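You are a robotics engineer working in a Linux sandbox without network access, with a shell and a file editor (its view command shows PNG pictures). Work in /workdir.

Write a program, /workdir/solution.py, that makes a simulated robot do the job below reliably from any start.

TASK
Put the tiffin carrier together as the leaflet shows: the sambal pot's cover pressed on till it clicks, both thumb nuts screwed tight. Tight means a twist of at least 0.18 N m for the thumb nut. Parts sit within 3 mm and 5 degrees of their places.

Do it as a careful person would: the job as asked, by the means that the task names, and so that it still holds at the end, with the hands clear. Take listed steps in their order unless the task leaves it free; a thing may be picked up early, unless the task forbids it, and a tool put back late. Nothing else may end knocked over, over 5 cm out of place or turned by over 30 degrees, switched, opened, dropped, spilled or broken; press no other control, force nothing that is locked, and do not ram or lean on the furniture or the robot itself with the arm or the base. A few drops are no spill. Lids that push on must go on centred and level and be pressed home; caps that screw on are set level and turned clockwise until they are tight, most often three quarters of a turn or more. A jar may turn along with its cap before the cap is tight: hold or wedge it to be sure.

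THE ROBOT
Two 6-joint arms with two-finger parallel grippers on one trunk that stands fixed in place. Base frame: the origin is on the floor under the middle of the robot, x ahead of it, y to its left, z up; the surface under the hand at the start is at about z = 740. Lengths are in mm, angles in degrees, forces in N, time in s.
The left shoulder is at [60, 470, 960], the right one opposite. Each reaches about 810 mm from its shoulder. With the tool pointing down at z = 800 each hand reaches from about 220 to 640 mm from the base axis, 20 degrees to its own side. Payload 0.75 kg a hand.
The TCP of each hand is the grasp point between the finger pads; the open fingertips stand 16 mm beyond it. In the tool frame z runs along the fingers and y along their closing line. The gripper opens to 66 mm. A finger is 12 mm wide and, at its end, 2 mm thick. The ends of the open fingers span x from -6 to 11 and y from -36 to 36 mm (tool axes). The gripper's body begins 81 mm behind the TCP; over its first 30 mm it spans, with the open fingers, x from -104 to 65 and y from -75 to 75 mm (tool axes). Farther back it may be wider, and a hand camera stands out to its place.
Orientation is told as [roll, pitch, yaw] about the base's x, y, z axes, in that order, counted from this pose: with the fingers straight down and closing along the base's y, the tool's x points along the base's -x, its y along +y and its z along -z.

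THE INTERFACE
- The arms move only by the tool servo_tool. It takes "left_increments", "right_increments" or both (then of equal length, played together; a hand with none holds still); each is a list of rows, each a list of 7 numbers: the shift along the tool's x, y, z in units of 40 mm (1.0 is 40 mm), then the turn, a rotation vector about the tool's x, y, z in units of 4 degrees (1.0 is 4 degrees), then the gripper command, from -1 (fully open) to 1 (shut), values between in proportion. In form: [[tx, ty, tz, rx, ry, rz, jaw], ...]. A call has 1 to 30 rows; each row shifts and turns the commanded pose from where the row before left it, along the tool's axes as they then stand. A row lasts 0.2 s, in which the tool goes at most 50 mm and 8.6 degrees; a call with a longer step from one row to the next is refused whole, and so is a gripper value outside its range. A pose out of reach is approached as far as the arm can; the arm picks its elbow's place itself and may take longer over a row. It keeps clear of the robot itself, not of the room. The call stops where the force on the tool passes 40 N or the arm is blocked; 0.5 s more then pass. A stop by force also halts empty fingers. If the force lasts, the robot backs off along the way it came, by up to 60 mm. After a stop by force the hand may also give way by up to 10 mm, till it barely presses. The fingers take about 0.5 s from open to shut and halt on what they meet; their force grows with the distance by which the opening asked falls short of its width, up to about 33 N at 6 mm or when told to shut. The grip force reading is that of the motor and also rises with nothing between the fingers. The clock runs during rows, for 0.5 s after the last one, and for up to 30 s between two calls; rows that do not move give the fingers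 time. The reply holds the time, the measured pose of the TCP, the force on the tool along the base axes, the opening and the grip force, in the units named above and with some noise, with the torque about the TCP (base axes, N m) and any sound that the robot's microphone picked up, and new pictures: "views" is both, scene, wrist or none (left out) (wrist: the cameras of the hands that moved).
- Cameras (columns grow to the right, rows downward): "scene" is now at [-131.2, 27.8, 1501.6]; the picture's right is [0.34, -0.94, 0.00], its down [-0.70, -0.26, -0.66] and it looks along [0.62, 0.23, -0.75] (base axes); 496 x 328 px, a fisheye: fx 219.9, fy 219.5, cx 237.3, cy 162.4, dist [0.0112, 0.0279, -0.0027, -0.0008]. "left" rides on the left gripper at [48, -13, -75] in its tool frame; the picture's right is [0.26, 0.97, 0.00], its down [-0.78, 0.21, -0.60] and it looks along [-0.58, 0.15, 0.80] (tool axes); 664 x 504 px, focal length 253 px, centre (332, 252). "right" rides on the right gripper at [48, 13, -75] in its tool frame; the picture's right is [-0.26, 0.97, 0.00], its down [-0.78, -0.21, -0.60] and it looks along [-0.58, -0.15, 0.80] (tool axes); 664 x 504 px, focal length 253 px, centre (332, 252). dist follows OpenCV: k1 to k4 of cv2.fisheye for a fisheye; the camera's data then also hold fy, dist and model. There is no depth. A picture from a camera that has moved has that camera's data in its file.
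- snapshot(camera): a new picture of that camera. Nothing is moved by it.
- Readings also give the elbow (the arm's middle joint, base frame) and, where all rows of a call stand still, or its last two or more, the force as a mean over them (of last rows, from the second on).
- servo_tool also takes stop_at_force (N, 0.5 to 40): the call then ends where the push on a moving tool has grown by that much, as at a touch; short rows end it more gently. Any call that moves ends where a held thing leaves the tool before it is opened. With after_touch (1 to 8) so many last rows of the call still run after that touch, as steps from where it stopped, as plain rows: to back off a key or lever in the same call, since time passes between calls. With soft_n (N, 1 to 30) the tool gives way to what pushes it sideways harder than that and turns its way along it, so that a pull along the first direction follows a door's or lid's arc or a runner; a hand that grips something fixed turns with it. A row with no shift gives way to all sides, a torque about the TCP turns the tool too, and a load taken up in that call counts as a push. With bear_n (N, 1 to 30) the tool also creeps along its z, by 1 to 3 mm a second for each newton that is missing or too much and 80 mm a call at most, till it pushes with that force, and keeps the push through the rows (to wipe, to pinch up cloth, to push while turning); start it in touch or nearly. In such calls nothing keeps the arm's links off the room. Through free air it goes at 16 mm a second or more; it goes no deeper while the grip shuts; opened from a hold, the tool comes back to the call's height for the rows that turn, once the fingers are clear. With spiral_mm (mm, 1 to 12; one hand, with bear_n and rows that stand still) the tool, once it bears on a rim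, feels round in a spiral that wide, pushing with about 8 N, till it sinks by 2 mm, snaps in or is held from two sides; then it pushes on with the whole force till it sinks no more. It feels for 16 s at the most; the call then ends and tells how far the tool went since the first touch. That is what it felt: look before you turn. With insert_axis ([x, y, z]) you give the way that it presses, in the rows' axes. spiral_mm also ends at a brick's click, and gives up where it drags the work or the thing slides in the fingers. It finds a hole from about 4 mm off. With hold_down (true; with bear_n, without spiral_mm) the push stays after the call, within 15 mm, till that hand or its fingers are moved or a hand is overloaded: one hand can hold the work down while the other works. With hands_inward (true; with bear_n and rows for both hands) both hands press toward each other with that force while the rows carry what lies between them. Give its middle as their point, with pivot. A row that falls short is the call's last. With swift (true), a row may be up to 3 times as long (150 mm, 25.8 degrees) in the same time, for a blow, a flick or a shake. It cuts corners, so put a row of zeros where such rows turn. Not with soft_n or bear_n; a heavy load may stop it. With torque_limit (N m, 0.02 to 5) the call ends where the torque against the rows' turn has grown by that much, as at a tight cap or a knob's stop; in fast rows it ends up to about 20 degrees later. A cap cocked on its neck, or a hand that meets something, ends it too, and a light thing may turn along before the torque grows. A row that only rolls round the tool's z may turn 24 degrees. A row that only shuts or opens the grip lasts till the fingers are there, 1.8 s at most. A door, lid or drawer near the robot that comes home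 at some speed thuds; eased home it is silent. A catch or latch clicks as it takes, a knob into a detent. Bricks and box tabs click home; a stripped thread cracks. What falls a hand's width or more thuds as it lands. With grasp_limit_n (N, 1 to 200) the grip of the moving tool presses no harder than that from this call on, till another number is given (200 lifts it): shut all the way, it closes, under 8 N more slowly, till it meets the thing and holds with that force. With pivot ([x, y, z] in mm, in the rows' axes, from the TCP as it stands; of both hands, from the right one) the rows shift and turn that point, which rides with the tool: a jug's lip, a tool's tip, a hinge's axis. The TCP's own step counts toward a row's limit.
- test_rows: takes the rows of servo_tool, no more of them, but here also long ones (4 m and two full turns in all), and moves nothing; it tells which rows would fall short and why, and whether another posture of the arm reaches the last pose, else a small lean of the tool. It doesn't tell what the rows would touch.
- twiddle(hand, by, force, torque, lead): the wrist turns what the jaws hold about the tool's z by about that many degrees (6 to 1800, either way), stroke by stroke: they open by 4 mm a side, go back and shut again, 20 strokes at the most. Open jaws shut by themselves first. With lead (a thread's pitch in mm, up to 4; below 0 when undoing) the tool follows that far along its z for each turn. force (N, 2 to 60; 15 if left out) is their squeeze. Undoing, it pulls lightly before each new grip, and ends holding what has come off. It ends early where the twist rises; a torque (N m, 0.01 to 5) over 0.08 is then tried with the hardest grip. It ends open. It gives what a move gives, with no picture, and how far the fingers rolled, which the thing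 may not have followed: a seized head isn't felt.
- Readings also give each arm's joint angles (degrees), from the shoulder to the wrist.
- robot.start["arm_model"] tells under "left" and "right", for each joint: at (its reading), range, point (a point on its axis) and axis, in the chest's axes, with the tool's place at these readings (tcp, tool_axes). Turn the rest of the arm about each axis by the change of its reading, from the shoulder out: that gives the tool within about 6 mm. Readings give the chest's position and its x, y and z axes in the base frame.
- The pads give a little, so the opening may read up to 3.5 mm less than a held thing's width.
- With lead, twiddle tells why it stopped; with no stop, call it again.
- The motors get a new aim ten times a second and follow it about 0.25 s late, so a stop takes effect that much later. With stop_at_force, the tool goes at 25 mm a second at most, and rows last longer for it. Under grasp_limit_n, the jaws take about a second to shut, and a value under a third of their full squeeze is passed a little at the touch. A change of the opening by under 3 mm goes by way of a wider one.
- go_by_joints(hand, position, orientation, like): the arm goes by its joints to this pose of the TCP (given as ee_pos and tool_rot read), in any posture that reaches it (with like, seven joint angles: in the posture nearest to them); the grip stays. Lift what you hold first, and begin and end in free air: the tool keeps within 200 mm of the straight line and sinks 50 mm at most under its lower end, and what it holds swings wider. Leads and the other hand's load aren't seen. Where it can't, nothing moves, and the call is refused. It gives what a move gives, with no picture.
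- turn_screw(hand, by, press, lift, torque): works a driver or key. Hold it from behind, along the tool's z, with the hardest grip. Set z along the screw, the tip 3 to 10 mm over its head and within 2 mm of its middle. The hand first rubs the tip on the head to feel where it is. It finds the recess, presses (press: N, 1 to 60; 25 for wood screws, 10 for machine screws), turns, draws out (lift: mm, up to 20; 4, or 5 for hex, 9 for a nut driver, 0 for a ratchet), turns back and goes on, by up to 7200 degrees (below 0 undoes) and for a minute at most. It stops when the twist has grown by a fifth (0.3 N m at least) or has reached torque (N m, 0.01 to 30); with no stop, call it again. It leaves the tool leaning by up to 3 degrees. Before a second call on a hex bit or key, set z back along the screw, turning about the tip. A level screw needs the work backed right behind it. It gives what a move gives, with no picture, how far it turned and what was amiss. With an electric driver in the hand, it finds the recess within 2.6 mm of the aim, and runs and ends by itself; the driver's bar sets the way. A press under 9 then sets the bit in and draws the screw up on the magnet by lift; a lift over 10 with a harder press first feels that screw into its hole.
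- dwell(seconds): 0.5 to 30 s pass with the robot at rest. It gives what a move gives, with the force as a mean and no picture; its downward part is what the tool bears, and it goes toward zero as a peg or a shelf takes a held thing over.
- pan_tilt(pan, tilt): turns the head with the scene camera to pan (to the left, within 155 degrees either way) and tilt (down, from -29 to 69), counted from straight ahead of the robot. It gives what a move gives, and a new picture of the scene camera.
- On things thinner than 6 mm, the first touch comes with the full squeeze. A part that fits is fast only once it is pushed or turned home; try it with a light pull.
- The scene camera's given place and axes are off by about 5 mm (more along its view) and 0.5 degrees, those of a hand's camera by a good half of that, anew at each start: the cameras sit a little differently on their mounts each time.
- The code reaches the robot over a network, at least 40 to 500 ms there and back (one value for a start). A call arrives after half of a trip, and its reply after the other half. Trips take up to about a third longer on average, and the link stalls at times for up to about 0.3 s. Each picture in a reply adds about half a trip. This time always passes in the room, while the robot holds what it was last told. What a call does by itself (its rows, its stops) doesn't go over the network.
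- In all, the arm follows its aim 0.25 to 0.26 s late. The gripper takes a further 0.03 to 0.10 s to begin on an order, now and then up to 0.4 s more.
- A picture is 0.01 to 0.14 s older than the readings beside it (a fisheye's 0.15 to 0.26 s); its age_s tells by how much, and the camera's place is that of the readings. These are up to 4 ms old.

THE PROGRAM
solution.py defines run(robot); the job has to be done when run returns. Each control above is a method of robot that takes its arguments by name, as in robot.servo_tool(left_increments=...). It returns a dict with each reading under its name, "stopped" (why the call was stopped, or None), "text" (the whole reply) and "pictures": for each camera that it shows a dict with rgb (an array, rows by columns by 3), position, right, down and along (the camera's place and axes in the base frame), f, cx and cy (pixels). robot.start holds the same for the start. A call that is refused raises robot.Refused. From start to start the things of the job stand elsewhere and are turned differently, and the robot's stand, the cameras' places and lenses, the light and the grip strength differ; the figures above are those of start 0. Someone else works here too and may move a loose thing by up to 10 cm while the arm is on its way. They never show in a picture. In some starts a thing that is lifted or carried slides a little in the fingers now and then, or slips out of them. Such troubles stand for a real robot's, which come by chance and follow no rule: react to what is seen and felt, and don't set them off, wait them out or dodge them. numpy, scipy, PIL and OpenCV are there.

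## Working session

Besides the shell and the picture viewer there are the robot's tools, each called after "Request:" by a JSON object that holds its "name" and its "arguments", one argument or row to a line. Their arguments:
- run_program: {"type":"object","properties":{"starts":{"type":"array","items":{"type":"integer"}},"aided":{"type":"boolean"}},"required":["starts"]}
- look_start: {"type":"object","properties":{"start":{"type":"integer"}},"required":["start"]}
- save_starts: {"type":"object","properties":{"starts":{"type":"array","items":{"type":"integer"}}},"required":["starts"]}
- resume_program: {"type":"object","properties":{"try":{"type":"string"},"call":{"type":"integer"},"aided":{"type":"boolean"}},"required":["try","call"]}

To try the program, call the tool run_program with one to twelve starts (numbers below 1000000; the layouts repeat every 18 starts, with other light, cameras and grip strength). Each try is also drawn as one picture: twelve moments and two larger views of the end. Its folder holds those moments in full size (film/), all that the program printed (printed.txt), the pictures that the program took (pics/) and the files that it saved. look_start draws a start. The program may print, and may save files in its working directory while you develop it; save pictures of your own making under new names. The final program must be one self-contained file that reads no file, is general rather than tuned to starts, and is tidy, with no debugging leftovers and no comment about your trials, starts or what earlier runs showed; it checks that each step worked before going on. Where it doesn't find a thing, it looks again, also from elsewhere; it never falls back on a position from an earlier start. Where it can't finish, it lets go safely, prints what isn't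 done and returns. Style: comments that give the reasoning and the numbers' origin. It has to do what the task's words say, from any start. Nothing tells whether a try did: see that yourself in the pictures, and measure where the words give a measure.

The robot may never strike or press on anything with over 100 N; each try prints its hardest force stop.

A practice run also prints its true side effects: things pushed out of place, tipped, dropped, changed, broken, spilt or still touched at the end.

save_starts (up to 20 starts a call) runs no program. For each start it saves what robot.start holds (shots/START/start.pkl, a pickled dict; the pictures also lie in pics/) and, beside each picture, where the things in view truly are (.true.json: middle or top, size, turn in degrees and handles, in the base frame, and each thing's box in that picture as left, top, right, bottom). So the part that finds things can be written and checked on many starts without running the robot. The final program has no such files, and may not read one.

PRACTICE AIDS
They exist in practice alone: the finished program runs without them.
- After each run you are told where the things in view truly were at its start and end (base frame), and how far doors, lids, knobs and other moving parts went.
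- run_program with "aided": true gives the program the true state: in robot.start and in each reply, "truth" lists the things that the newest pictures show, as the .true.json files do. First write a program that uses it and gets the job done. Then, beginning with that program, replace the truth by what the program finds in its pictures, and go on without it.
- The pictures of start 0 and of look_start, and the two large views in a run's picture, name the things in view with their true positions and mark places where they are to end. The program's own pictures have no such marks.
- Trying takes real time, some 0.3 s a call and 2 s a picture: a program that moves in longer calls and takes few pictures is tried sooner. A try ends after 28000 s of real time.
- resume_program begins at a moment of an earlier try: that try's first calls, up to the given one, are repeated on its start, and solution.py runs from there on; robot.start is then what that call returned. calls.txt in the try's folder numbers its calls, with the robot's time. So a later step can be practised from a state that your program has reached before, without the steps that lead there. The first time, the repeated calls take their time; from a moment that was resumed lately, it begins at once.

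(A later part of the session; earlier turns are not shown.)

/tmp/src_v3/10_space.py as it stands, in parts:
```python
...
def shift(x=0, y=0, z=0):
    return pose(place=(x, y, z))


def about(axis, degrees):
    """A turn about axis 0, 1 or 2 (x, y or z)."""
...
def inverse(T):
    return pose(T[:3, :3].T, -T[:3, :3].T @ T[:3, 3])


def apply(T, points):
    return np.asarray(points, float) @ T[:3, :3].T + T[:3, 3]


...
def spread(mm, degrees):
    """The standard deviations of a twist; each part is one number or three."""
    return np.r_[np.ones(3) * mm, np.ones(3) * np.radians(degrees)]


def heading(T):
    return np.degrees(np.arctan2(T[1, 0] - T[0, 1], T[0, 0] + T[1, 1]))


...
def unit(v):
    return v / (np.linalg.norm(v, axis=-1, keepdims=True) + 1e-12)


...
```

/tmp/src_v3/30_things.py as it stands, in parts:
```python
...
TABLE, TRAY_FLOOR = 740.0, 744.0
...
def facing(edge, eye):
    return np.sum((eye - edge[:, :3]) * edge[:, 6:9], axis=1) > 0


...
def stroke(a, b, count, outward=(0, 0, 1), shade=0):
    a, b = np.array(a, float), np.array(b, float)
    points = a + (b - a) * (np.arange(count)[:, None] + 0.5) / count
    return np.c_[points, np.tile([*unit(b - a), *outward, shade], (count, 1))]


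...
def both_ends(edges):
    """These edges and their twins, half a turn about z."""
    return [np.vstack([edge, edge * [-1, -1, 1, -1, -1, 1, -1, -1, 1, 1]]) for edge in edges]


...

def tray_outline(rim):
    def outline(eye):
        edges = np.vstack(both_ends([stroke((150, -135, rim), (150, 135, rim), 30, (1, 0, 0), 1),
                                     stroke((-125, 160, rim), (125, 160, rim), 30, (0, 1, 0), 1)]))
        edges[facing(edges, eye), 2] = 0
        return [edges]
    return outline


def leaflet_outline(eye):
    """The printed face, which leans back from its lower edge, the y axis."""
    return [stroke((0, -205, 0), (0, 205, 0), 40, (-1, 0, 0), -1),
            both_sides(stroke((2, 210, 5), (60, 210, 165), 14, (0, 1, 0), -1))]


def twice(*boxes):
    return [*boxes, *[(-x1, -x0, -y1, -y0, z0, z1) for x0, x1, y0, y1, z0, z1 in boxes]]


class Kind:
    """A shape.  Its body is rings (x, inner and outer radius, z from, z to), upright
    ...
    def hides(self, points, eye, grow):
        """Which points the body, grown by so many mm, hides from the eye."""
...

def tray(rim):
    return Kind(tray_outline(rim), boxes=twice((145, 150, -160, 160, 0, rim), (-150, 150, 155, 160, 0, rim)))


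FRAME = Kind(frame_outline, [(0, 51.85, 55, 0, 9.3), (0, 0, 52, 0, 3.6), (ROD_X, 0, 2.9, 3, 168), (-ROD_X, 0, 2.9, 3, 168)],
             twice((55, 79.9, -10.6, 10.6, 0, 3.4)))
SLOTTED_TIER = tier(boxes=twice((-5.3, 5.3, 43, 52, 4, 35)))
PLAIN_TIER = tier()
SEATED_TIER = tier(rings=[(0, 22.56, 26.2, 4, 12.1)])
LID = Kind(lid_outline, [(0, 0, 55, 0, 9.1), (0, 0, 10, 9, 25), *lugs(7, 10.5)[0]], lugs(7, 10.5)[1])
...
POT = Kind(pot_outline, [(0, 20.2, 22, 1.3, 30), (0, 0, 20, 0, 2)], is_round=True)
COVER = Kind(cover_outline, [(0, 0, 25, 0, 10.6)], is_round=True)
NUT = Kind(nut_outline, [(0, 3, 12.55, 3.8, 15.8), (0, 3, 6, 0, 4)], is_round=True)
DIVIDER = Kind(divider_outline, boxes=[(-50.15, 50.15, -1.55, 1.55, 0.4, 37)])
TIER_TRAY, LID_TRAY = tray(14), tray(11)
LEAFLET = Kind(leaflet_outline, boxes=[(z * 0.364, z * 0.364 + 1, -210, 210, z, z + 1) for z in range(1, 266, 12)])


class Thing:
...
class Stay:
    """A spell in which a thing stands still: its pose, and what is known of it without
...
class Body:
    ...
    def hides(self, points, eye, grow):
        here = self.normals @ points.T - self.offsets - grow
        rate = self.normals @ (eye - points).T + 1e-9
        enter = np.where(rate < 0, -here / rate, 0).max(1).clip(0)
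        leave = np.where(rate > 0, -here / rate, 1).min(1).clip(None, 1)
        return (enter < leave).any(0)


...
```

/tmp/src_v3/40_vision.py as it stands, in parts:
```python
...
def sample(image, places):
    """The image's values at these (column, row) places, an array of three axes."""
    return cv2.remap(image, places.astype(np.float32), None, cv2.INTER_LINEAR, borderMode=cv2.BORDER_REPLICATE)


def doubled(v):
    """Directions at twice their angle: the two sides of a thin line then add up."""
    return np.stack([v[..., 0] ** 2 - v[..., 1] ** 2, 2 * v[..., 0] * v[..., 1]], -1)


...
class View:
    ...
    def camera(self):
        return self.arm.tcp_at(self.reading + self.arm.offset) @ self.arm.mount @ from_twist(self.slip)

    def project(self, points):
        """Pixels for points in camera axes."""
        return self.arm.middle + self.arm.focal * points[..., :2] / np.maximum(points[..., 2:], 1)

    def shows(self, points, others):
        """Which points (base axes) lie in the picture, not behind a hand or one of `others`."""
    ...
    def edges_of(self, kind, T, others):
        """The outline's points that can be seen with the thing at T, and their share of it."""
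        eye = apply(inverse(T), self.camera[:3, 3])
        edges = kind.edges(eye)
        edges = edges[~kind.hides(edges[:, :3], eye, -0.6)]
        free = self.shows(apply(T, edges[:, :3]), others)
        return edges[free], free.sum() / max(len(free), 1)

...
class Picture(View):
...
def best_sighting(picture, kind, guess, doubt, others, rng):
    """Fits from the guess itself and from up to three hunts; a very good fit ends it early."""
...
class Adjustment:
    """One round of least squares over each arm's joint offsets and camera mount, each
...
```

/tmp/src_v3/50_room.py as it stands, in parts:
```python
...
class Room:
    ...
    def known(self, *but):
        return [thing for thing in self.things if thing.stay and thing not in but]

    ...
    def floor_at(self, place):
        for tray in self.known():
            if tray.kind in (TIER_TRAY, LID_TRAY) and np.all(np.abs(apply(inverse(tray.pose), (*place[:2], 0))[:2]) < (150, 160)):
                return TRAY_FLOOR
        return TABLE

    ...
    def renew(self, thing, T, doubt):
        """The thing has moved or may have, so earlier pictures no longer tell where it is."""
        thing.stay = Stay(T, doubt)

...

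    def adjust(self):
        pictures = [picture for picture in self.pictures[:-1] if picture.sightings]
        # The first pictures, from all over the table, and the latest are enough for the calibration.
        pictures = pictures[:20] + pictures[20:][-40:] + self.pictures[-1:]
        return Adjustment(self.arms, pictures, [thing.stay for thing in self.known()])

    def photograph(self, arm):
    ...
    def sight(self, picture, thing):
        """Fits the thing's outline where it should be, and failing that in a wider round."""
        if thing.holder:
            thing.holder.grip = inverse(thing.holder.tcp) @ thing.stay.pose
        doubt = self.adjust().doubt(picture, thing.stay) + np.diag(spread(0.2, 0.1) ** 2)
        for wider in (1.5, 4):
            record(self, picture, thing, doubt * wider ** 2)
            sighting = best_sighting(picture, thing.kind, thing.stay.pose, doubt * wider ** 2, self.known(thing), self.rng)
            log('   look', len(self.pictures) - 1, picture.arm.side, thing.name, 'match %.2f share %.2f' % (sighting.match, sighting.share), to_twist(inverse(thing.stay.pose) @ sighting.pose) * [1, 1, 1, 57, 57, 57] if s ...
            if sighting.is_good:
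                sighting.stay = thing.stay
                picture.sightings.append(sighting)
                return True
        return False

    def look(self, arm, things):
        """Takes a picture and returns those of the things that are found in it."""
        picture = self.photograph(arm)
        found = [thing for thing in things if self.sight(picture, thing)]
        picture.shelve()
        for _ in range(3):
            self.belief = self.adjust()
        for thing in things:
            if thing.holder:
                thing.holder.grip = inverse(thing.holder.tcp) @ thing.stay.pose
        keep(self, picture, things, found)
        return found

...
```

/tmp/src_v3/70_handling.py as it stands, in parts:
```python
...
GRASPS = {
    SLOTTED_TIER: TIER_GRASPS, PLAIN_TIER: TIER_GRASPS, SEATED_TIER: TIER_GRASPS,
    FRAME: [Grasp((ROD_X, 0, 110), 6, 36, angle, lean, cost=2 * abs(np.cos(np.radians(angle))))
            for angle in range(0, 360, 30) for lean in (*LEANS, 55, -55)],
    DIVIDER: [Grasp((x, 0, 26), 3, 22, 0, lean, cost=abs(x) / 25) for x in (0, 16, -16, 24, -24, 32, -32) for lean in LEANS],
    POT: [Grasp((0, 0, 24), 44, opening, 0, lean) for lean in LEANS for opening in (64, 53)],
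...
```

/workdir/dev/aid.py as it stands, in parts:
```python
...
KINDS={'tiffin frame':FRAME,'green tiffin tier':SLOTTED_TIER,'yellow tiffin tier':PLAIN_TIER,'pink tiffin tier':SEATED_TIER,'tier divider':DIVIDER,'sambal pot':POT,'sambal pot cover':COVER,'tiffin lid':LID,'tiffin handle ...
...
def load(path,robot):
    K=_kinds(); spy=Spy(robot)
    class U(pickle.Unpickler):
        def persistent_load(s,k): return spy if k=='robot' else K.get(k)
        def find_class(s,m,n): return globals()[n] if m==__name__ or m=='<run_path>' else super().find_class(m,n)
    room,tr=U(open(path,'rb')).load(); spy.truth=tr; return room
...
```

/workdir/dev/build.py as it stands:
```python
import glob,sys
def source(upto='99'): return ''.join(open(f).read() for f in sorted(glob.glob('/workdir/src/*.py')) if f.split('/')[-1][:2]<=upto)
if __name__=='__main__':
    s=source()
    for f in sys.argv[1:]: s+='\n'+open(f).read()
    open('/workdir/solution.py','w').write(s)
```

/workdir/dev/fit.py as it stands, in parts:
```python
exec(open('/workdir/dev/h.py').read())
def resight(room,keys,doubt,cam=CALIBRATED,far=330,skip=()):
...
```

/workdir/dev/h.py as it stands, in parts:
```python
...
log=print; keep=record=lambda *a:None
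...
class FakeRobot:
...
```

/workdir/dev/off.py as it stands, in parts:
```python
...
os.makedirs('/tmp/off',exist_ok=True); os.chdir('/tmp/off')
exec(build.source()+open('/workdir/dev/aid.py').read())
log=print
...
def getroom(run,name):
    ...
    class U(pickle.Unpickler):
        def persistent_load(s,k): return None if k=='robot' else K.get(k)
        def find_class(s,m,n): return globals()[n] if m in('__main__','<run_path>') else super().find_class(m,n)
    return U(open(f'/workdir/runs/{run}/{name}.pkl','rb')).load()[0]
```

View /tmp/m.png

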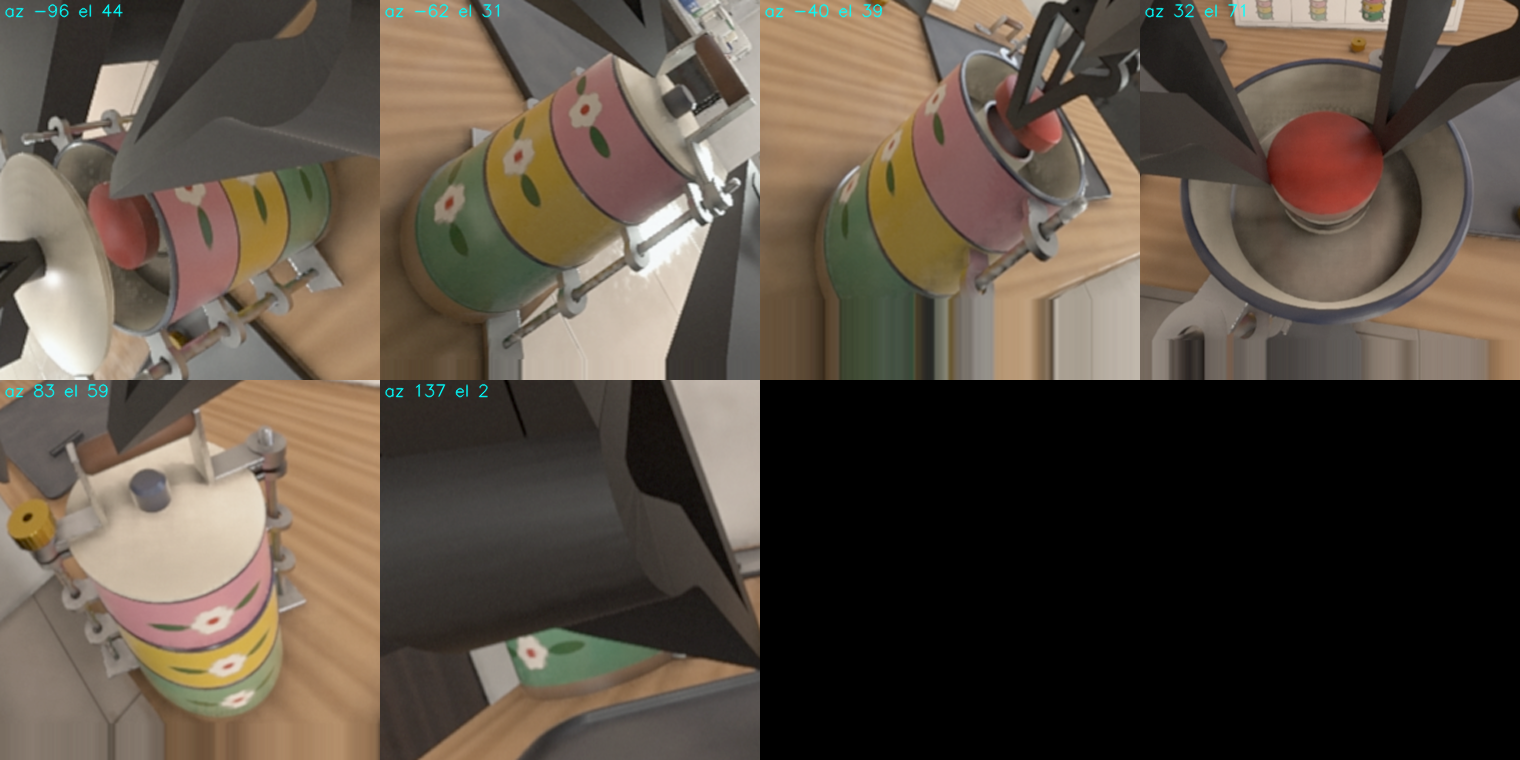

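```bash
cd /workdir; python3 - <<'EOF'
import pickle,numpy as np
L=pickle.load(open('/tmp/layouts.pkl','rb'))
for k in range(18):
    print(k,[ (t['centre'][:2],t['yaw']) for t in L[k] if 'leaflet' in t['name'] or 'tray' in t['name']],[(t['name'][-7:],t['foot_top_z'][0],t['tilt']) for t in L[k] if (t['tilt'] or t['foot_top_z'][0] not in(740,744))])
EOF
cat > src/60_finding.py <<'EOF'


# ----------------------------------------------------------------------------
# Finding the things
# ----------------------------------------------------------------------------

CELL = 2.5   # mm; the plan of the table has cells of this size
PLAN = np.stack(np.meshgrid(np.arange(140, 880, CELL), np.arange(-660, 660, CELL), indexing="ij"), -1)


class Plan:
    """The edges in some pictures, laid onto level planes over the table and averaged.  Only
    an edge that truly lies at a plane's height falls on the same spot from every side."""

    def __init__(self, pictures, blur):
        self.pictures, self.blur, self.layers = pictures, blur, {}

    def layer(self, z):
        if z not in self.layers:
            points = np.dstack([PLAN, np.full(PLAN.shape[:2], z)])
            total, weights = 0, 0.01
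            for picture in self.pictures:
                local = apply(inverse(picture.camera), points)
                pixels = picture.project(local).astype(np.float32)
                slopes = sample(picture.slopes, pixels)
                across = np.stack([np.sum(slopes * step, -1) for step in np.gradient(pixels, axis=(0, 1))], -1)
                shown = picture.shows(points[::4, ::4].reshape(-1, 3), []).reshape(points[::4, ::4].shape[:2])
                weight = cv2.resize(np.float32(shown), points.shape[1::-1]) * (300 / np.linalg.norm(local, axis=2)) ** 3
                total += doubled(unit(across)) * (np.sum(slopes ** 2, -1) * weight)[..., None]
                weights += weight
            self.layers[z] = cv2.GaussianBlur(np.float32(total / weights[..., None]), (0, 0), self.blur / CELL)
        return self.layers[z]

    def likely(self, kind, floor, angles):
        """Poses at which the kind's outline, as seen from above, lies on edges; the best first."""
        eye = np.array([0.01, 0.01, 1e5])
        edges = kind.edges(eye)
        edges = edges[(np.abs(edges[:, 5]) < 0.1) & ~kind.hides(edges[:, :3], eye, -0.6)]
        edges = edges[::len(edges) // 80 + 1]
        rim, (rows, columns) = int(np.abs(edges[:, :2]).sum(1).max() / CELL) + 1, PLAN.shape[:2]
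        heights = np.round((floor + edges[:, 2]) / 3) * 3
        layers = {z: np.pad(self.layer(z), [(rim, rim), (rim, rim), (0, 0)]) for z in set(heights)}
        marks = np.zeros((len(angles), rows, columns), np.float32)
        for mark, angle in zip(marks, angles):
            cells = np.round(apply(about(2, angle), edges[:, :3])[:, :2] / CELL).astype(int) + rim
            normals = np.float32(doubled(apply(about(2, angle + 90), edges[:, 3:6])))
            for (i, j), z, normal in zip(cells, heights, normals):
                mark += cv2.transform(layers[z][i:i + rows, j:j + columns], normal[None])
        best, turn = marks.max(0) / len(edges), marks.argmax(0)
        while best.max() > 0.08:
            cell = np.unravel_index(best.argmax(), best.shape)
            self.mark = best[cell]
            yield shift(*PLAN[cell], floor) @ about(2, angles[turn[cell]])
            best[np.linalg.norm(PLAN - PLAN[cell], axis=2) < 8 + kind.radius / 4] = 0
EOF
cat > /tmp/t3.py <<'EOF'
exec(open('/workdir/dev/h.py').read())
import itertools
def setup(k):
    L=pickle.load(open(f'/workdir/runs/006_start{k}/log.pkl','rb')); room=Room(FakeRobot(L['start'])); tr={}
    for n,s in enumerate(L['shots']):
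        a=room.arms[s['side']=='right']; a.width=s['width']
        for t in s['truth']: tr[(t['name'],tuple(np.round(np.array(t['centre'])/20)))]=t
        if n%9 in(2,4): continue
        room.pictures.append(Picture(a,s['pic'],[]))
    return room,list(tr.values())
if __name__=='__main__':
  for k in (0,5):
    room,tr=setup(k)
    for p in room.pictures[::3]:
        t=time.time(); pl=Plan([p],4); out=[]
        for kind in (PLAIN_TIER,LID):
            for T in itertools.islice(pl.likely(kind,742,range(0,180,10)),4):
                d,n=min((np.linalg.norm(T[:2,3]-t['centre'][:2]),t['name']) for t in tr if 'tray' not in t['name'])
                s=best_sighting(p,kind,T,np.diag(spread((5,5,10),(3,3,7))**2),[],room.rng)
                out.append('%s %.0f m%.2f/%.2f/%.2f'%(n.replace('tiffin ','')[:5],d,pl.mark,s.merit,s.share))
            out.append('||')
        print(k,'%.1fs'%(time.time()-t),*out,sep=' ; ')
EOF
python3 /tmp/t3.py
```

```text
0 [([490.0, 286.0], -88.0), ([500.0, -330.0], -90.0), ([780.0, -40.0], -90.0)] [('in tier', 743.0, 1), ('in tier', 743.0, 1), (' handle', 740.0, 2)]
1 [([460.0, 254.0], -89.0), ([450.0, -330.0], -90.0), ([730.0, -40.0], -90.0)] [('fin lid', 744.0, 1), (' handle', 740.0, 2)]
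2 [([464.0, 347.0], -90.0), ([492.0, -275.0], -89.0), ([780.0, -4.0], -86.0)] []
3 [([412.0, 260.0], -92.0), ([430.0, -354.0], -91.0), ([732.0, -9.0], -93.0)] []
4 [([445.0, 267.0], -82.0), ([456.0, -324.0], -92.0), ([731.0, -53.0], -91.0)] [(' handle', 740.0, 2)]
5 [([442.0, 407.0], -81.0), ([425.0, -160.0], -86.0), ([726.0, 120.0], -90.0)] []
6 [([451.0, 249.0], -94.0), ([440.0, -342.0], -93.0), ([733.0, -6.0], -89.0)] [(' handle', 740.0, 2)]
7 [([503.0, 346.0], -95.0), ([488.0, -317.0], -93.0), ([781.0, 45.0], -90.0)] [('in tier', 744.0, 1), ('fin lid', 744.0, 1)]
8 [([409.0, 292.0], -94.0), ([430.0, -317.0], -82.0), ([729.0, 4.0], -90.0)] [('in tier', 743.0, 1), (' handle', 740.0, 2)]
9 [([378.0, 296.0], -93.0), ([386.0, -312.0], -89.0), ([677.0, -15.0], -86.0)] [(' handle', 740.0, 2)]
10 [([441.0, 336.0], -86.0), ([450.0, -280.0], -90.0), ([730.0, 10.0], -90.0)] [(' handle', 740.0, 2)]
11 [([435.0, 277.0], -89.0), ([432.0, -295.0], -85.0), ([711.0, -67.0], -90.0)] []
12 [([429.0, 279.0], -88.0), ([432.0, -334.0], -102.0), ([726.0, -25.0], -90.0)] [('fin lid', 744.0, 1), (' handle', 740.0, 2)]
13 [([433.0, -207.0], -89.0), ([450.0, 350.0], -90.0), ([719.0, 70.0], -90.0)] [(' handle', 740.0, 2)]
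14 [([435.0, -343.0], -90.0), ([427.0, 260.0], -93.0), ([716.0, -13.0], -89.0)] []
15 [([542.0, -367.0], -82.0)] [('in tier', 743.0, 1), ('fin lid', 744.0, 1), (' handle', 740.0, 2)]
16 [([550.0, 350.0], -90.0), ([533.0, -249.0], -96.0)] [(' handle', 740.0, 2)]
17 [([462.0, -160.0], -89.0), ([425.0, 391.0], -93.0)] [('in tier', 744.0, 1)]
0 ; 2.5s ; green 16 m0.47/0.65/1.00 ; yello 17 m0.40/0.74/1.00 ; yello 21 m0.30/0.49/1.00 ; green 30 m0.24/0.22/1.00 ; || ; green 28 m0.30/0.21/1.00 ; yello 47 m0.29/0.43/1.00 ; yello 13 m0.24/0.44/1.00 ; yello 74 m0.23/0.33/1.00 ; ||
0 ; 2.3s ; yello 7 m0.25/0.63/0.61 ; frame 74 m0.24/0.34/1.00 ; handl 184 m0.22/0.47/1.00 ; lid 89 m0.22/0.27/1.00 ; || ; frame 33 m0.32/0.50/1.00 ; pink  29 m0.27/0.41/1.00 ; lid 78 m0.25/0.40/1.00 ; yello 12 m0.21/0.22/0.83 ; ||
0 ; 1.8s ; yello 32 m0.32/0.81/0.79 ; yello 5 m0.27/0.59/0.94 ; leafl 133 m0.21/0.26/1.00 ; leafl 184 m0.21/0.25/1.00 ; || ; yello 28 m0.28/0.36/1.00 ; yello 62 m0.26/0.24/1.00 ; yello 87 m0.20/0.26/0.98 ; leafl 162 m0.19/0.24/1.00 ; ||
0 ; 1.7s ; lid 10 m0.27/0.45/1.00 ; handl 105 m0.17/0.19/1.00 ; handl 277 m0.17/0.23/0.79 ; lid 36 m0.16/0.20/1.00 ; || ; lid 9 m0.39/0.82/1.00 ; handl 102 m0.17/0.24/1.00 ; lid 36 m0.14/0.20/1.00 ; lid 133 m0.13/0.25/0.82 ; ||
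0 ; 1.8s ; frame 21 m0.30/0.42/0.96 ; green 58 m0.26/0.61/0.62 ; green 11 m0.24/0.41/0.89 ; samba 94 m0.24/0.28/1.00 ; || ; frame 19 m0.31/0.55/0.98 ; samba 7 m0.22/0.29/1.00 ; leafl 123 m0.21/0.17/1.00 ; leafl 158 m0.20/0.24/1.00 ; ||
5 ; 1.9s ; green 19 m0.35/0.90/0.95 ; yello 19 m0.27/0.81/0.62 ; yello 52 m0.27/0.44/0.64 ; green 51 m0.24/0.33/1.00 ; || ; green 13 m0.31/0.60/0.97 ; yello 17 m0.29/0.58/0.64 ; yello 20 m0.29/0.49/0.66 ; green 38 m0.23/0.25/1.00 ; ||
5 ; 1.6s ; lid 27 m0.45/0.40/1.00 ; pink  30 m0.33/0.66/0.89 ; frame 21 m0.30/0.41/1.00 ; lid 13 m0.29/0.31/1.00 ; || ; frame 11 m0.35/0.51/1.00 ; lid 70 m0.30/0.44/1.00 ; pink  25 m0.25/0.37/1.00 ; lid 80 m0.23/0.32/1.00 ; ||
5 ; 1.6s ; leafl 87 m0.36/0.37/1.00 ; leafl 58 m0.28/0.32/0.96 ; leafl 81 m0.25/0.38/1.00 ; leafl 92 m0.23/0.34/1.00 ; || ; leafl 127 m0.28/0.40/1.00 ; leafl 101 m0.24/0.30/1.00 ; leafl 64 m0.19/0.28/1.00 ; leafl 73 m0.18/0.31/0.97 ; ||
5 ; 1.9s ; lid 323 m0.13/0.25/0.59 ; lid 235 m0.13/0.18/0.99 ; lid 389 m0.13/0.15/0.86 ; handl 372 m0.12/0.15/1.00 ; || ; handl 304 m0.12/0.23/1.00 ; lid 422 m0.12/0.14/1.00 ; lid 257 m0.11/0.20/1.00 ; lid 324 m0.11/0.25/1.00 ; ||
5 ; 1.5s ; pink  14 m0.49/0.77/1.00 ; samba 124 m0.27/0.28/1.00 ; lid 33 m0.26/0.46/0.85 ; samba 109 m0.25/0.27/1.00 ; || ; lid 23 m0.35/0.92/0.82 ; pink  14 m0.32/0.57/1.00 ; leafl 146 m0.23/0.33/1.00 ; frame 8 m0.21/0.51/0.61 ; ||
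```

```bash
cd /workdir; python3 - <<'EOF'
p='src/30_things.py'; s=open(p).read()
a=s.index('def tray_outline'); b=s.index('def leaflet_outline')
s=s[:a]+'''def tray_outline(eye):
    """The near edges show at the foot, the far ones at the rim, which is 11 or 14 mm high."""
    edges = np.vstack(both_ends([stroke((150, -135, 12.5), (150, 135, 12.5), 20, (1, 0, 0), 1),
                                 stroke((-125, 160, 12.5), (125, 160, 12.5), 20, (0, 1, 0), 1)]))
    edges[facing(edges, eye), 2] = 0
    return [edges]


'''+s[b:]
a=s.index('def tray(rim)'); b=s.index('FRAME = Kind')
s=s[:a]+s[b:]
s=s.replace("TIER_TRAY, LID_TRAY = tray(14), tray(11)\n","TRAY = Kind(tray_outline, boxes=twice((145, 150, -160, 160, 0, 14), (-150, 150, 155, 160, 0, 14)))\n")
s=s.replace("""z + 1) for z in range(1, 266, 12)])
""","""z + 1) for z in range(1, 266, 12)])
FRONT_EDGE = Kind(lambda eye: [stroke((0, -420, 0), (0, 420, 0), 60, (-1, 0, 0))], boxes=[(0, 1, -1, 1, -30, -29)])
""")
open(p,'w').write(s)
p='src/50_room.py'; s=open(p).read()
s=s.replace("if tray.kind in (TIER_TRAY, LID_TRAY) and","if tray.kind is TRAY and")
s=s.replace('''    def adjust(self):
        pictures = [picture for picture in self.pictures[:-1] if picture.sightings]
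        # The first pictures, from all over the table, and the latest are enough for the calibration.
        pictures = pictures[:20] + pictures[20:][-40:] + self.pictures[-1:]
        return Adjustment(self.arms, pictures, [thing.stay for thing in self.known()])
''','''    def adjust(self, *fresh, rounds=1):
        pictures = [picture for picture in self.pictures if picture.sightings]
        # The first pictures, from all over the table, and the latest are enough for the calibration.
        pictures = list(dict.fromkeys([*pictures[:20], *pictures[-40:], *fresh]))
        return [Adjustment(self.arms, pictures, [thing.stay for thing in self.known()]) for _ in range(rounds)][-1]
''')
s=s.replace("doubt = self.adjust().doubt(picture","doubt = self.adjust(picture).doubt(picture")
s=s.replace("""        for _ in range(3):
            self.belief = self.adjust()
""","""        self.belief = self.adjust(rounds=3)
""")
s=s.replace("log('   look', len(self.pictures) - 1,","log('   look', self.pictures.index(picture),")
open(p,'w').write(s)
for p in ('dev/h.py','dev/aid.py'):
    s=open(p).read().replace("TIER_TRAY","TRAY").replace("LID_TRAY","TRAY"); open(p,'w').write(s)
p='src/60_finding.py'; s=open(p).read()
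s+='''

ON_A_FLOOR = (TABLE + TRAY_FLOOR) / 2
TIERS = SLOTTED_TIER, PLAIN_TIER, SEATED_TIER


def clearest(room, pictures, kind, T, count):
    """The pictures that show most of a thing at T, and from nearest."""
    def worth(picture):
        return picture.edges_of(kind, T, room.known(*[thing for thing in room.known() if np.all(thing.pose == T)]))[1] ** 2 / np.linalg.norm(picture.camera[:3, 3] - T[:3, 3])
    marks = {picture: worth(picture) for picture in pictures}
    return [picture for picture in sorted(pictures, key=marks.get)[::-1][:count] if marks[picture] > 0.5 ** 2 / 600]


def calibrate(room, pictures):
    """The hands are read some degrees wrong, so the pictures do not agree at first.  The tiers
    and the lid are plain enough in single pictures; finding them in all others puts that right."""
    rough, finds = np.diag(spread((5, 5, 10), (3, 3, 7)) ** 2), []
    for picture in pictures:
        plan = Plan([picture], 4)
        for kind in (PLAIN_TIER, LID):
            for T in itertools.islice(plan.likely(kind, ON_A_FLOOR, range(0, 180, 10)), 2):
                sighting = best_sighting(picture, kind, T, rough, [], room.rng)
                if sighting.merit > 0.7 and sighting.share > 0.6:
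                    finds.append((sighting, kind))
    for sighting, kind in sorted(finds, key=lambda find: -find[0].merit):
        T = sighting.picture.camera @ sighting.seen
        thing = next((thing for thing in room.things if thing.kind.outline is kind.outline and not thing.stay), None)
        if thing and all(np.linalg.norm((other.pose - T)[:2, 3]) > 80 for other in room.known()):
            room.renew(thing, shift(*T[:2, 3], ON_A_FLOOR) @ about(2, heading(T)), spread((40, 40, 2.5), (0.5, 0.5, 10)))
            sighting.stay = thing.stay
            sighting.picture.sightings.append(sighting)
            room.adjust(rounds=3)
            views = [picture for picture in clearest(room, pictures, kind, thing.pose, 9) if picture is not sighting.picture]
            views.sort(key=lambda picture: np.abs(picture.reading - sighting.picture.reading).sum() + 999 * (picture.arm is not sighting.picture.arm))
            found = sum(room.sight(picture, thing) for picture in views)
            log('seed', thing.name, '%.2f' % sighting.merit, found, len(views))
            if found < 2:
                for picture in pictures:
                    picture.sightings = [s for s in picture.sightings if s.stay is not thing.stay]
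                thing.stay = None
            room.adjust(rounds=3)


def search(room, plan, thing):
    """Tries the outline at the likeliest free places, and takes the one where several pictures agree best."""
    kind, best, most = thing.kind, None, 0.0
    taken = cKDTree(np.vstack([apply(other.pose, other.kind.points) for other in room.known() if other.kind in GRASPS] + [[0, 0, 0]])[:, :2])
    angles = [0] if kind.is_round else range(0, 180, 5)
    free = (T for T in plan.likely(kind, ON_A_FLOOR, angles) if np.mean(taken.query(apply(T, kind.points)[:, :2])[0] < 6) < 0.25)
    doubt = np.diag(spread((2.5, 2.5, 3), (1.5, 1.5, 3)) ** 2)
    out = []
    for T in itertools.islice(free, 5):
        merits = [best_sighting(picture, kind, T, doubt, room.known(), room.rng).merit for picture in clearest(room, plan.pictures, kind, T, 4)]
        mark = sum(sorted(np.clip(merits, 0, 1))[-3:]) / 3
        out.append((T, plan.mark, mark))
        if mark > most:
            best, most = T, mark
    note(thing, out)
    if best is not None:
        room.renew(thing, best, spread((4, 4, 3), (1, 1, 5)))
        for picture in clearest(room, plan.pictures, kind, best, 4):
            room.sight(picture, thing)
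'''
open(p,'w').write(s)
EOF
cat > /tmp/t4.py <<'EOF'
import os; os.environ['OPENBLAS_NUM_THREADS']='1'
__name__='x'; exec(open('/tmp/t3.py').read()); cv2.setNumThreads(1)
def log(*a):
    if a[0]=='seed': OUT.append(' '.join(map(str,a[1:])))
def near(T,kind):
    c=apply(T,(0,0,kind.height/2)); return min((np.linalg.norm(c[:2]-t['centre'][:2]),t['name']) for t in tr if KINDS[t['name']].outline is kind.outline)
def note(thing,out): print('   ',thing.name[-8:],' | '.join('%s%.0f %.2f %.2f'%('*' if near(T,thing.kind)[0]<9 else '',near(T,thing.kind)[0],m,v) for T,m,v in out))
for k in map(int,sys.argv[1].split(',')):
    room,tr=setup(k); OUT=[]; t=time.time()
    room.things=[Thing(n,KINDS[n]) for n in ['green tiffin tier','yellow tiffin tier','pink tiffin tier','tiffin lid','tiffin frame','tiffin handle','tier divider','sambal pot','sambal pot cover','thumb nut','thumb nut']]
    calibrate(room,room.pictures); print(k,'%.0fs'%(time.time()-t),OUT,['%.1f'%near(th.pose,th.kind)[0] for th in room.known()])
    plan=Plan(room.pictures,2.5)
    for th in room.things:
        if not th.stay: search(room,plan,th)
    room.adjust(rounds=3); print('  %.0fs'%(time.time()-t),['%.1f'%near(th.pose,th.kind)[0] for th in room.known()],flush=True)
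    pickle.dump(([(a.offset,a.mount) for a in room.arms],[p.slip for p in room.pictures],[(th.name,th.pose) for th in room.known()]),open(f'/tmp/found{k}.pkl','wb'))
EOF
python3 /tmp/t4.py 0,1,2 > /tmp/a.txt 2>&1 & python3 /tmp/t4.py 3,4,5 > /tmp/b.txt 2>&1; wait; cat /tmp/a.txt /tmp/b.txt
```

```text
0 27s ['tiffin lid 0.88 3 4', 'green tiffin tier 0.83 7 7', 'yellow tiffin tier 0.78 4 5', 'pink tiffin tier 0.77 7 7'] ['7.4', '5.3', '7.3', '8.0']
    in frame *6 0.43 0.68 | 218 0.23 0.22 | 166 0.22 0.23 | 434 0.21 0.18 | 98 0.19 0.26
    n handle 10 0.46 0.82 | 160 0.29 0.41 | 967 0.26 0.28 | 956 0.25 0.21 | 958 0.25 0.20
     divider *7 0.70 0.88 | 510 0.67 0.33 | 494 0.66 0.29 | 523 0.65 0.30 | 480 0.63 0.26
    mbal pot *7 0.61 0.58 | 308 0.44 0.31 | 318 0.40 0.26 | 289 0.38 0.47 | 219 0.30 0.18
    ot cover 11 0.68 0.93 | 281 0.36 0.43 | 508 0.33 0.30 | 454 0.31 0.31 | 80 0.31 0.32
    humb nut *6 0.41 0.78 | *6 0.40 0.82 | 400 0.29 0.38 | 422 0.26 0.40 | 374 0.26 0.41
    humb nut *6 0.41 0.78 | 400 0.29 0.36 | 422 0.26 0.41 | 374 0.26 0.44 | 403 0.25 0.39
  43s ['7.0', '4.9', '7.3', '8.0', '6.4', '9.3', '6.4', '7.4', '8.3', '6.1', '4.5']
1 30s ['green tiffin tier 0.87 6 6', 'tiffin lid 0.86 4 4', 'yellow tiffin tier 0.81 6 6', 'pink tiffin tier 0.78 6 7'] ['5.4', '3.2', '10.2', '12.3']
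    in frame *7 0.44 0.73 | 405 0.21 0.18 | 197 0.20 0.18 | 256 0.20 0.20 | 113 0.18 0.18
    n handle 10 0.42 0.83 | 151 0.26 0.40 | 975 0.25 0.35 | 456 0.25 0.26 | 391 0.25 0.31
     divider *4 0.72 0.84 | 494 0.71 0.56 | 516 0.68 0.52 | 472 0.68 0.63 | 86 0.66 0.62
    mbal pot *5 0.62 0.81 | 358 0.43 0.31 | 529 0.33 0.31 | 543 0.30 0.26 | 490 0.30 0.23
    ot cover *8 0.71 0.97 | 567 0.35 0.34 | 430 0.33 0.29 | 80 0.32 0.41 | 585 0.31 0.53
    humb nut 10 0.39 0.85 | *6 0.37 0.82 | 383 0.24 0.35 | 295 0.23 0.41 | 303 0.22 0.43
    humb nut *6 0.37 0.83 | 383 0.24 0.34 | 295 0.23 0.42 | 303 0.22 0.43 | 246 0.20 0.27
  48s ['4.6', '2.9', '10.2', '12.3', '7.6', '12.2', '4.3', '5.6', '7.9', '9.2', '6.0']
2 28s ['tiffin lid 0.92 5 5', 'green tiffin tier 0.89 6 6', 'yellow tiffin tier 0.88 3 4', 'pink tiffin tier 0.88 6 6'] ['3.0', '2.8', '0.5', '1.9']
    in frame *2 0.44 0.72 | 424 0.19 0.14 | 319 0.19 0.27 | 429 0.17 0.19 | 202 0.17 0.16
    n handle *7 0.48 0.86 | 202 0.27 0.38 | 290 0.26 0.29 | 205 0.25 0.32 | 35 0.25 0.37
     divider *1 0.77 0.86 | 113 0.69 0.50 | 500 0.66 0.50 | 99 0.66 0.46 | 129 0.65 0.42
    mbal pot *2 0.62 0.86 | 454 0.50 0.34 | 610 0.49 0.32 | 470 0.38 0.27 | 521 0.29 0.21
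    ot cover *3 0.82 0.87 | 296 0.32 0.37 | 816 0.32 0.22 | 861 0.31 0.23 | 214 0.31 0.45
    humb nut *1 0.53 0.81 | *4 0.36 0.81 | 81 0.30 0.40 | 99 0.25 0.44 | 105 0.24 0.38
    humb nut *1 0.53 0.82 | 81 0.30 0.39 | 99 0.25 0.45 | 105 0.24 0.39 | 190 0.23 0.40
  44s ['2.6', '2.5', '0.9', '1.1', '1.4', '2.5', '1.9', '1.5', '2.2', '1.7', '0.5']
3 28s ['green tiffin tier 0.88 5 5', 'tiffin lid 0.88 5 5', 'yellow tiffin tier 0.88 6 6', 'pink tiffin tier 0.81 5 5'] ['5.5', '6.9', '7.3', '8.6']
    in frame *8 0.42 0.77 | 408 0.19 0.19 | 116 0.19 0.24 | 259 0.17 0.24 | 242 0.17 0.26
    n handle 12 0.45 0.85 | 233 0.25 0.36 | 1003 0.24 0.35 | 992 0.24 0.21 | 990 0.24 0.37
     divider 149 0.75 0.60 | 131 0.75 0.63 | 169 0.75 0.71 | 188 0.73 0.75 | *3 0.73 0.87
    mbal pot *8 0.64 0.79 | 81 0.39 0.37 | 96 0.30 0.28 | 258 0.27 0.48 | 496 0.26 0.15
    ot cover *6 0.67 0.94 | 462 0.31 0.29 | 146 0.31 0.35 | 260 0.29 0.25 | 411 0.28 0.30
    humb nut *4 0.40 0.83 | 10 0.40 0.84 | 102 0.25 0.42 | 391 0.22 0.50 | 299 0.20 0.44
    humb nut *4 0.40 0.83 | 102 0.25 0.39 | 391 0.22 0.48 | 299 0.20 0.47 | 112 0.19 0.45
  44s ['4.5', '6.0', '6.9', '8.0', '6.6', '9.7', '4.5', '7.6', '5.2', '8.3', '5.0']
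4 31s ['tiffin lid 0.97 3 4', 'green tiffin tier 0.96 6 6', 'yellow tiffin tier 0.94 6 6', 'pink tiffin tier 0.90 6 6'] ['1.9', '3.0', '3.6', '2.3']
    in frame *4 0.42 0.77 | 413 0.20 0.23 | 302 0.19 0.23 | 103 0.18 0.26 | 245 0.18 0.20
    n handle *2 0.42 0.87 | 257 0.26 0.40 | 1073 0.25 0.21 | 1087 0.25 0.33 | 348 0.24 0.31
     divider *1 0.71 0.91 | 170 0.69 0.81 | 189 0.68 0.78 | 307 0.68 0.48 | 151 0.68 0.82
    mbal pot *3 0.60 0.86 | 373 0.42 0.57 | 313 0.38 0.32 | 324 0.29 0.29 | 161 0.29 0.28
    ot cover *1 0.81 0.91 | 251 0.33 0.49 | 645 0.33 0.29 | 616 0.32 0.36 | 258 0.31 0.34
    humb nut *2 0.48 0.92 | *3 0.36 0.92 | 322 0.23 0.41 | 320 0.23 0.46 | 341 0.21 0.41
    humb nut *2 0.48 0.92 | 322 0.23 0.41 | 320 0.23 0.45 | 341 0.21 0.42 | 322 0.19 0.36
  49s ['1.9', '3.4', '3.9', '2.2', '2.2', '2.1', '4.0', '3.4', '1.7', '1.9', '2.8']
5 29s ['tiffin lid 0.92 4 4', 'green tiffin tier 0.91 2 3', 'yellow tiffin tier 0.90 2 3', 'pink tiffin tier 0.89 5 5'] ['1.9', '1.3', '1.6', '2.3']
    in frame *3 0.40 0.81 | 183 0.20 0.21 | 219 0.17 0.22 | 391 0.17 0.19 | 213 0.16 0.17
    n handle *6 0.35 0.74 | 202 0.25 0.33 | 368 0.25 0.31 | 282 0.25 0.28 | 396 0.24 0.29
     divider *2 0.75 0.90 | 125 0.71 0.53 | 980 0.71 0.29 | 110 0.70 0.82 | 142 0.68 0.71
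    mbal pot *4 0.60 0.80 | 389 0.41 0.53 | 326 0.38 0.34 | 342 0.31 0.26 | 304 0.31 0.12
    ot cover *4 0.82 0.88 | 649 0.35 0.32 | 233 0.33 0.36 | 290 0.29 0.38 | 218 0.28 0.43
    humb nut *4 0.55 0.90 | *4 0.38 0.86 | 447 0.34 0.16 | 198 0.28 0.39 | 308 0.22 0.42
    humb nut *4 0.38 0.86 | 447 0.34 0.12 | 198 0.28 0.39 | 308 0.22 0.41 | 268 0.19 0.43
  43s ['4.0', '3.2', '2.6', '3.3', '2.7', '4.4', '2.6', '3.4', '3.5', '3.8', '2.4']
```

```bash
cd /workdir; python3 /tmp/t4.py 6,7,8 > /tmp/a.txt 2>&1 & python3 /tmp/t4.py 9,10,11 > /tmp/b.txt 2>&1; wait; cat /tmp/a.txt /tmp/b.txt | cut -c1-75 | grep -v "cover\|frame" | head -60
cat > /tmp/t5.py <<'EOF'
__name__='x'; exec(open('/tmp/t3.py').read())
def load(k):
    room,tr=setup(k); cal,slips,things=pickle.load(open(f'/tmp/found{k}.pkl','rb'))
    for a,(o,m) in zip(room.arms,cal): a.offset,a.mount=o,m
    for p,s in zip(room.pictures,slips): p.slip=s
    for n,T in things:
        n=min((t for t in tr if KINDS[t['name']].outline is KINDS[n].outline),key=lambda t:np.linalg.norm(T[:2,3]-t['centre'][:2]))['name']
        th=Thing(n,KINDS[n]); th.stay=Stay(T,spread(1,1)); room.things.append(th)
    return room,tr
def tint(pictures,kind,T,lo=.15,hi=.87):
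    pts=kind.points[(kind.points[:,2]>lo*kind.height)&(kind.points[:,2]<hi*kind.height)]; C=[]
    for p in pictures:
        q=apply(T,pts[~kind.hides(pts,apply(inverse(T),p.camera[:3,3]),-.3)]); q=q[p.shows(q,[])]
        if len(q): C.append(sample(p.rgb,p.project(apply(inverse(p.camera),q))[None])[0])
    C=np.log(np.vstack(C)+4.); return np.median(C[:,:2]-C[:,1:],0)
if 'COL' in os.environ:
  for k in range(12):
    room,tr=load(k); out=[]
    for th in sorted(room.things,key=lambda t:t.name):
        if th.kind in (*TIERS,DIVIDER,COVER,POT,LID,NUT): out.append('%s %s'%(th.name.replace('sambal ','').replace('tiffin ','')[:5],tint(clearest(room,room.pictures,th.kind,th.pose,5),th.kind,th.pose,*((.2,.4) if th.kind is LID else ()))))
    print(k,*out)
EOF
COL=1 python3 /tmp/t5.py | sed 's/\[ */[/g; s/  */ /g'
```

```text
6 23s ['green tiffin tier 0.95 5 6', 'tiffin lid 0.95 4 4', 'yellow tiffin 
    n handle *4 0.47 0.91 | 317 0.26 0.42 | 401 0.26 0.33 | 582 0.26 0.29 |
     divider 568 0.76 0.48 | 535 0.75 0.81 | *6 0.75 0.90 | 513 0.73 0.81 |
    mbal pot *6 0.65 0.82 | 305 0.44 0.59 | 120 0.40 0.37 | 135 0.32 0.32 |
    humb nut *3 0.46 0.89 | 11 0.33 0.87 | 253 0.24 0.44 | 335 0.22 0.45 | 
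    humb nut 11 0.33 0.87 | 253 0.24 0.44 | 335 0.22 0.44 | 241 0.21 0.44 |
  38s ['4.6', '3.0', '4.9', '2.5', '3.3', '3.1', '3.9', '3.9', '3.3', '3.6'
7 22s ['green tiffin tier 0.90 6 6', 'tiffin lid 0.88 4 4', 'yellow tiffin 
    n handle *1 0.54 0.89 | 320 0.29 0.33 | 392 0.26 0.33 | 537 0.26 0.28 |
     divider *2 0.77 0.80 | 353 0.70 0.46 | 377 0.69 0.49 | 338 0.67 0.49 |
    mbal pot *0 0.62 0.65 | 283 0.47 0.35 | 289 0.40 0.26 | 375 0.29 0.23 |
    humb nut *5 0.50 0.84 | *3 0.42 0.83 | 126 0.34 0.43 | 146 0.25 0.43 | 
    humb nut *3 0.42 0.83 | 126 0.34 0.43 | 146 0.25 0.44 | 437 0.23 0.41 |
  36s ['1.3', '3.7', '4.3', '2.0', '2.4', '1.1', '3.0', '3.0', '2.0', '4.5'
8 25s ['tiffin lid 1.00 5 5', 'green tiffin tier 0.89 3 3', 'yellow tiffin 
    n handle *4 0.46 0.92 | 254 0.26 0.39 | 311 0.25 0.34 | 204 0.24 0.32 |
     divider 148 0.78 0.42 | 178 0.77 0.30 | 130 0.77 0.50 | *4 0.76 0.89 |
    mbal pot *3 0.58 0.85 | 301 0.38 0.38 | 503 0.37 0.42 | 316 0.32 0.29 |
    humb nut *3 0.53 0.91 | *5 0.51 0.93 | 232 0.24 0.40 | 251 0.20 0.40 | 
    humb nut *3 0.53 0.91 | 232 0.24 0.41 | 251 0.20 0.39 | 131 0.20 0.41 |
  40s ['3.4', '3.0', '4.2', '4.9', '3.9', '4.5', '2.9', '3.7', '4.4', '4.6'
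9 24s ['green tiffin tier 0.94 4 4', 'tiffin lid 0.91 3 3', 'yellow tiffin 
    n handle *5 0.39 0.90 | 238 0.25 0.30 | 155 0.24 0.38 | 211 0.23 0.29 |
     divider *4 0.74 0.86 | 617 0.73 0.27 | 595 0.71 0.28 | 572 0.69 0.26 |
    mbal pot *3 0.61 0.87 | 527 0.48 0.44 | 259 0.34 0.22 | 268 0.34 0.33 |
    humb nut *4 0.43 0.85 | *4 0.39 0.90 | 382 0.22 0.35 | 153 0.20 0.34 | 
    humb nut *4 0.43 0.86 | 382 0.22 0.34 | 153 0.20 0.32 | 87 0.19 0.45 | 
  38s ['3.8', '3.5', '2.5', '5.8', '4.1', '5.6', '2.6', '3.4', '5.1', '3.6'
10 25s ['green tiffin tier 0.95 3 3', 'yellow tiffin tier 0.92 7 7', 'pink 
    n handle 10 0.39 0.75 | 224 0.27 0.41 | 520 0.26 0.36 | 251 0.24 0.35 |
     divider *6 0.74 0.88 | 578 0.68 0.47 | 134 0.68 0.70 | 600 0.66 0.54 |
    mbal pot *5 0.56 0.82 | 368 0.43 0.32 | 482 0.30 0.21 | 550 0.29 0.24 |
    humb nut 9 0.48 0.73 | *6 0.38 0.90 | 382 0.26 0.43 | 571 0.21 0.31 | 3
    humb nut 9 0.48 0.73 | 382 0.26 0.44 | 571 0.21 0.33 | 387 0.21 0.42 | 
  41s ['5.3', '7.0', '4.8', '7.7', '6.3', '7.3', '4.8', '6.0', '6.6', '5.9'
11 26s ['tiffin lid 0.93 4 5', 'green tiffin tier 0.87 4 4', 'yellow tiffin
    n handle *8 0.51 0.93 | 169 0.26 0.36 | 248 0.24 0.32 | 338 0.24 0.30 |
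     divider 558 0.73 0.77 | 585 0.72 0.41 | 9 0.72 0.87 | 178 0.67 0.44 | 
    mbal pot *6 0.65 0.72 | 395 0.39 0.33 | 220 0.32 0.29 | 391 0.29 0.28 |
    humb nut *8 0.55 0.87 | *5 0.37 0.90 | 156 0.27 0.08 | 250 0.22 0.36 | 
    humb nut *8 0.55 0.88 | 156 0.27 0.07 | 250 0.22 0.36 | 235 0.21 0.39 |
  44s ['6.1', '7.8', '8.0', '5.8', '7.4', '5.3', '7.6', '6.9', '7.0', '6.3'
0 green [-0.03 0.21] pink [0.11 -0.01] pot [0.03 0.03] pot c [0.84 0.46] thumb [0.28 0.73] thumb [0.35 0.81] tier [1.1 0.19] lid [-0.04 0.08] yello [0.19 0.79]
1 green [-0.09 0.26] pink [0.21 0.08] pot [0.33 0.46] pot c [0.96 0.53] thumb [0.39 0.87] thumb [0.39 0.61] tier [1.16 0.27] lid [0.06 0.16] yello [0.21 0.61]
2 green [-0.13 0.23] pink [0.3 0.16] pot [0.18 0.13] pot c [1.3 0.24] thumb [0.46 0.76] thumb [0.32 0.69] tier [1.18 0.24] lid [0.08 0.13] yello [0.2 0.8]
3 green [-0.09 0.21] pink [0.26 0.05] pot [0.33 0.46] pot c [1.01 0.51] thumb [0.46 0.87] thumb [0.46 1.01] tier [1.23 0.27] lid [0.07 0.15] yello [0.2 0.62]
4 green [-0.09 0.32] pink [0.25 0.11] pot [0.1 0.15] pot c [1.41 0.36] thumb [0.45 0.91] thumb [0.36 0.8 ] tier [1.23 0.35] lid [0.07 0.19] yello [0.24 0.77]
5 green [-0.15 0.25] pink [0.26 0.05] pot [0.15 0.12] pot c [1.25 0.27] thumb [0.28 0.6 ] thumb [0.45 0.91] tier [1.07 0.22] lid [0.09 0.17] yello [0.24 0.84]
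6 green [-0.06 0.25] pink [0.31 0.21] pot [0.33 0.48] pot c [1.23 0.36] thumb [0.33 0.71] thumb [0.47 0.85] tier [1.3 0.32] lid [0.07 0.17] yello [0.19 0.63]
7 green [-0.13 0.31] pink [0.25 0.11] pot [0.1 0.13] pot c [1.08 0.57] thumb [0.37 0.8 ] thumb [0.47 0.79] tier [1.04 0.27] lid [0.06 0.16] yello [0.24 0.92]
8 green [-0.02 0.2 ] pink [0.22 0.07] pot [0.14 0.09] pot c [1.22 0.57] thumb [0.24 0.61] thumb [0.39 0.92] tier [1.27 0.24] lid [0.03 0.11] yello [0.25 0.67]
9 green [-0.06 0.19] pink [0.25 0.05] pot [0.1 0.03] pot c [1.09 0.18] thumb [0.46 0.83] thumb [0.47 0.79] tier [1.29 0.24] lid [0.03 0.04] yello [0.22 0.48]
10 green [-0.19 0.25] pink [0.23 0.04] pot [0.33 0.43] pot c [1.14 0.63] thumb [0.44 0.91] thumb [0.38 0.68] tier [1.25 0.22] lid [0.04 0.13] yello [0.19 0.63]
11 green [-0.19 0.18] pink [0.24 -0.01] pot [0.35 0.45] pot c [1.01 0.34] thumb [0.44 0.8 ] thumb [0.3 0.73] tier [1.19 0.18] lid [0.04 0.12] yello [0.16 0.72]
```

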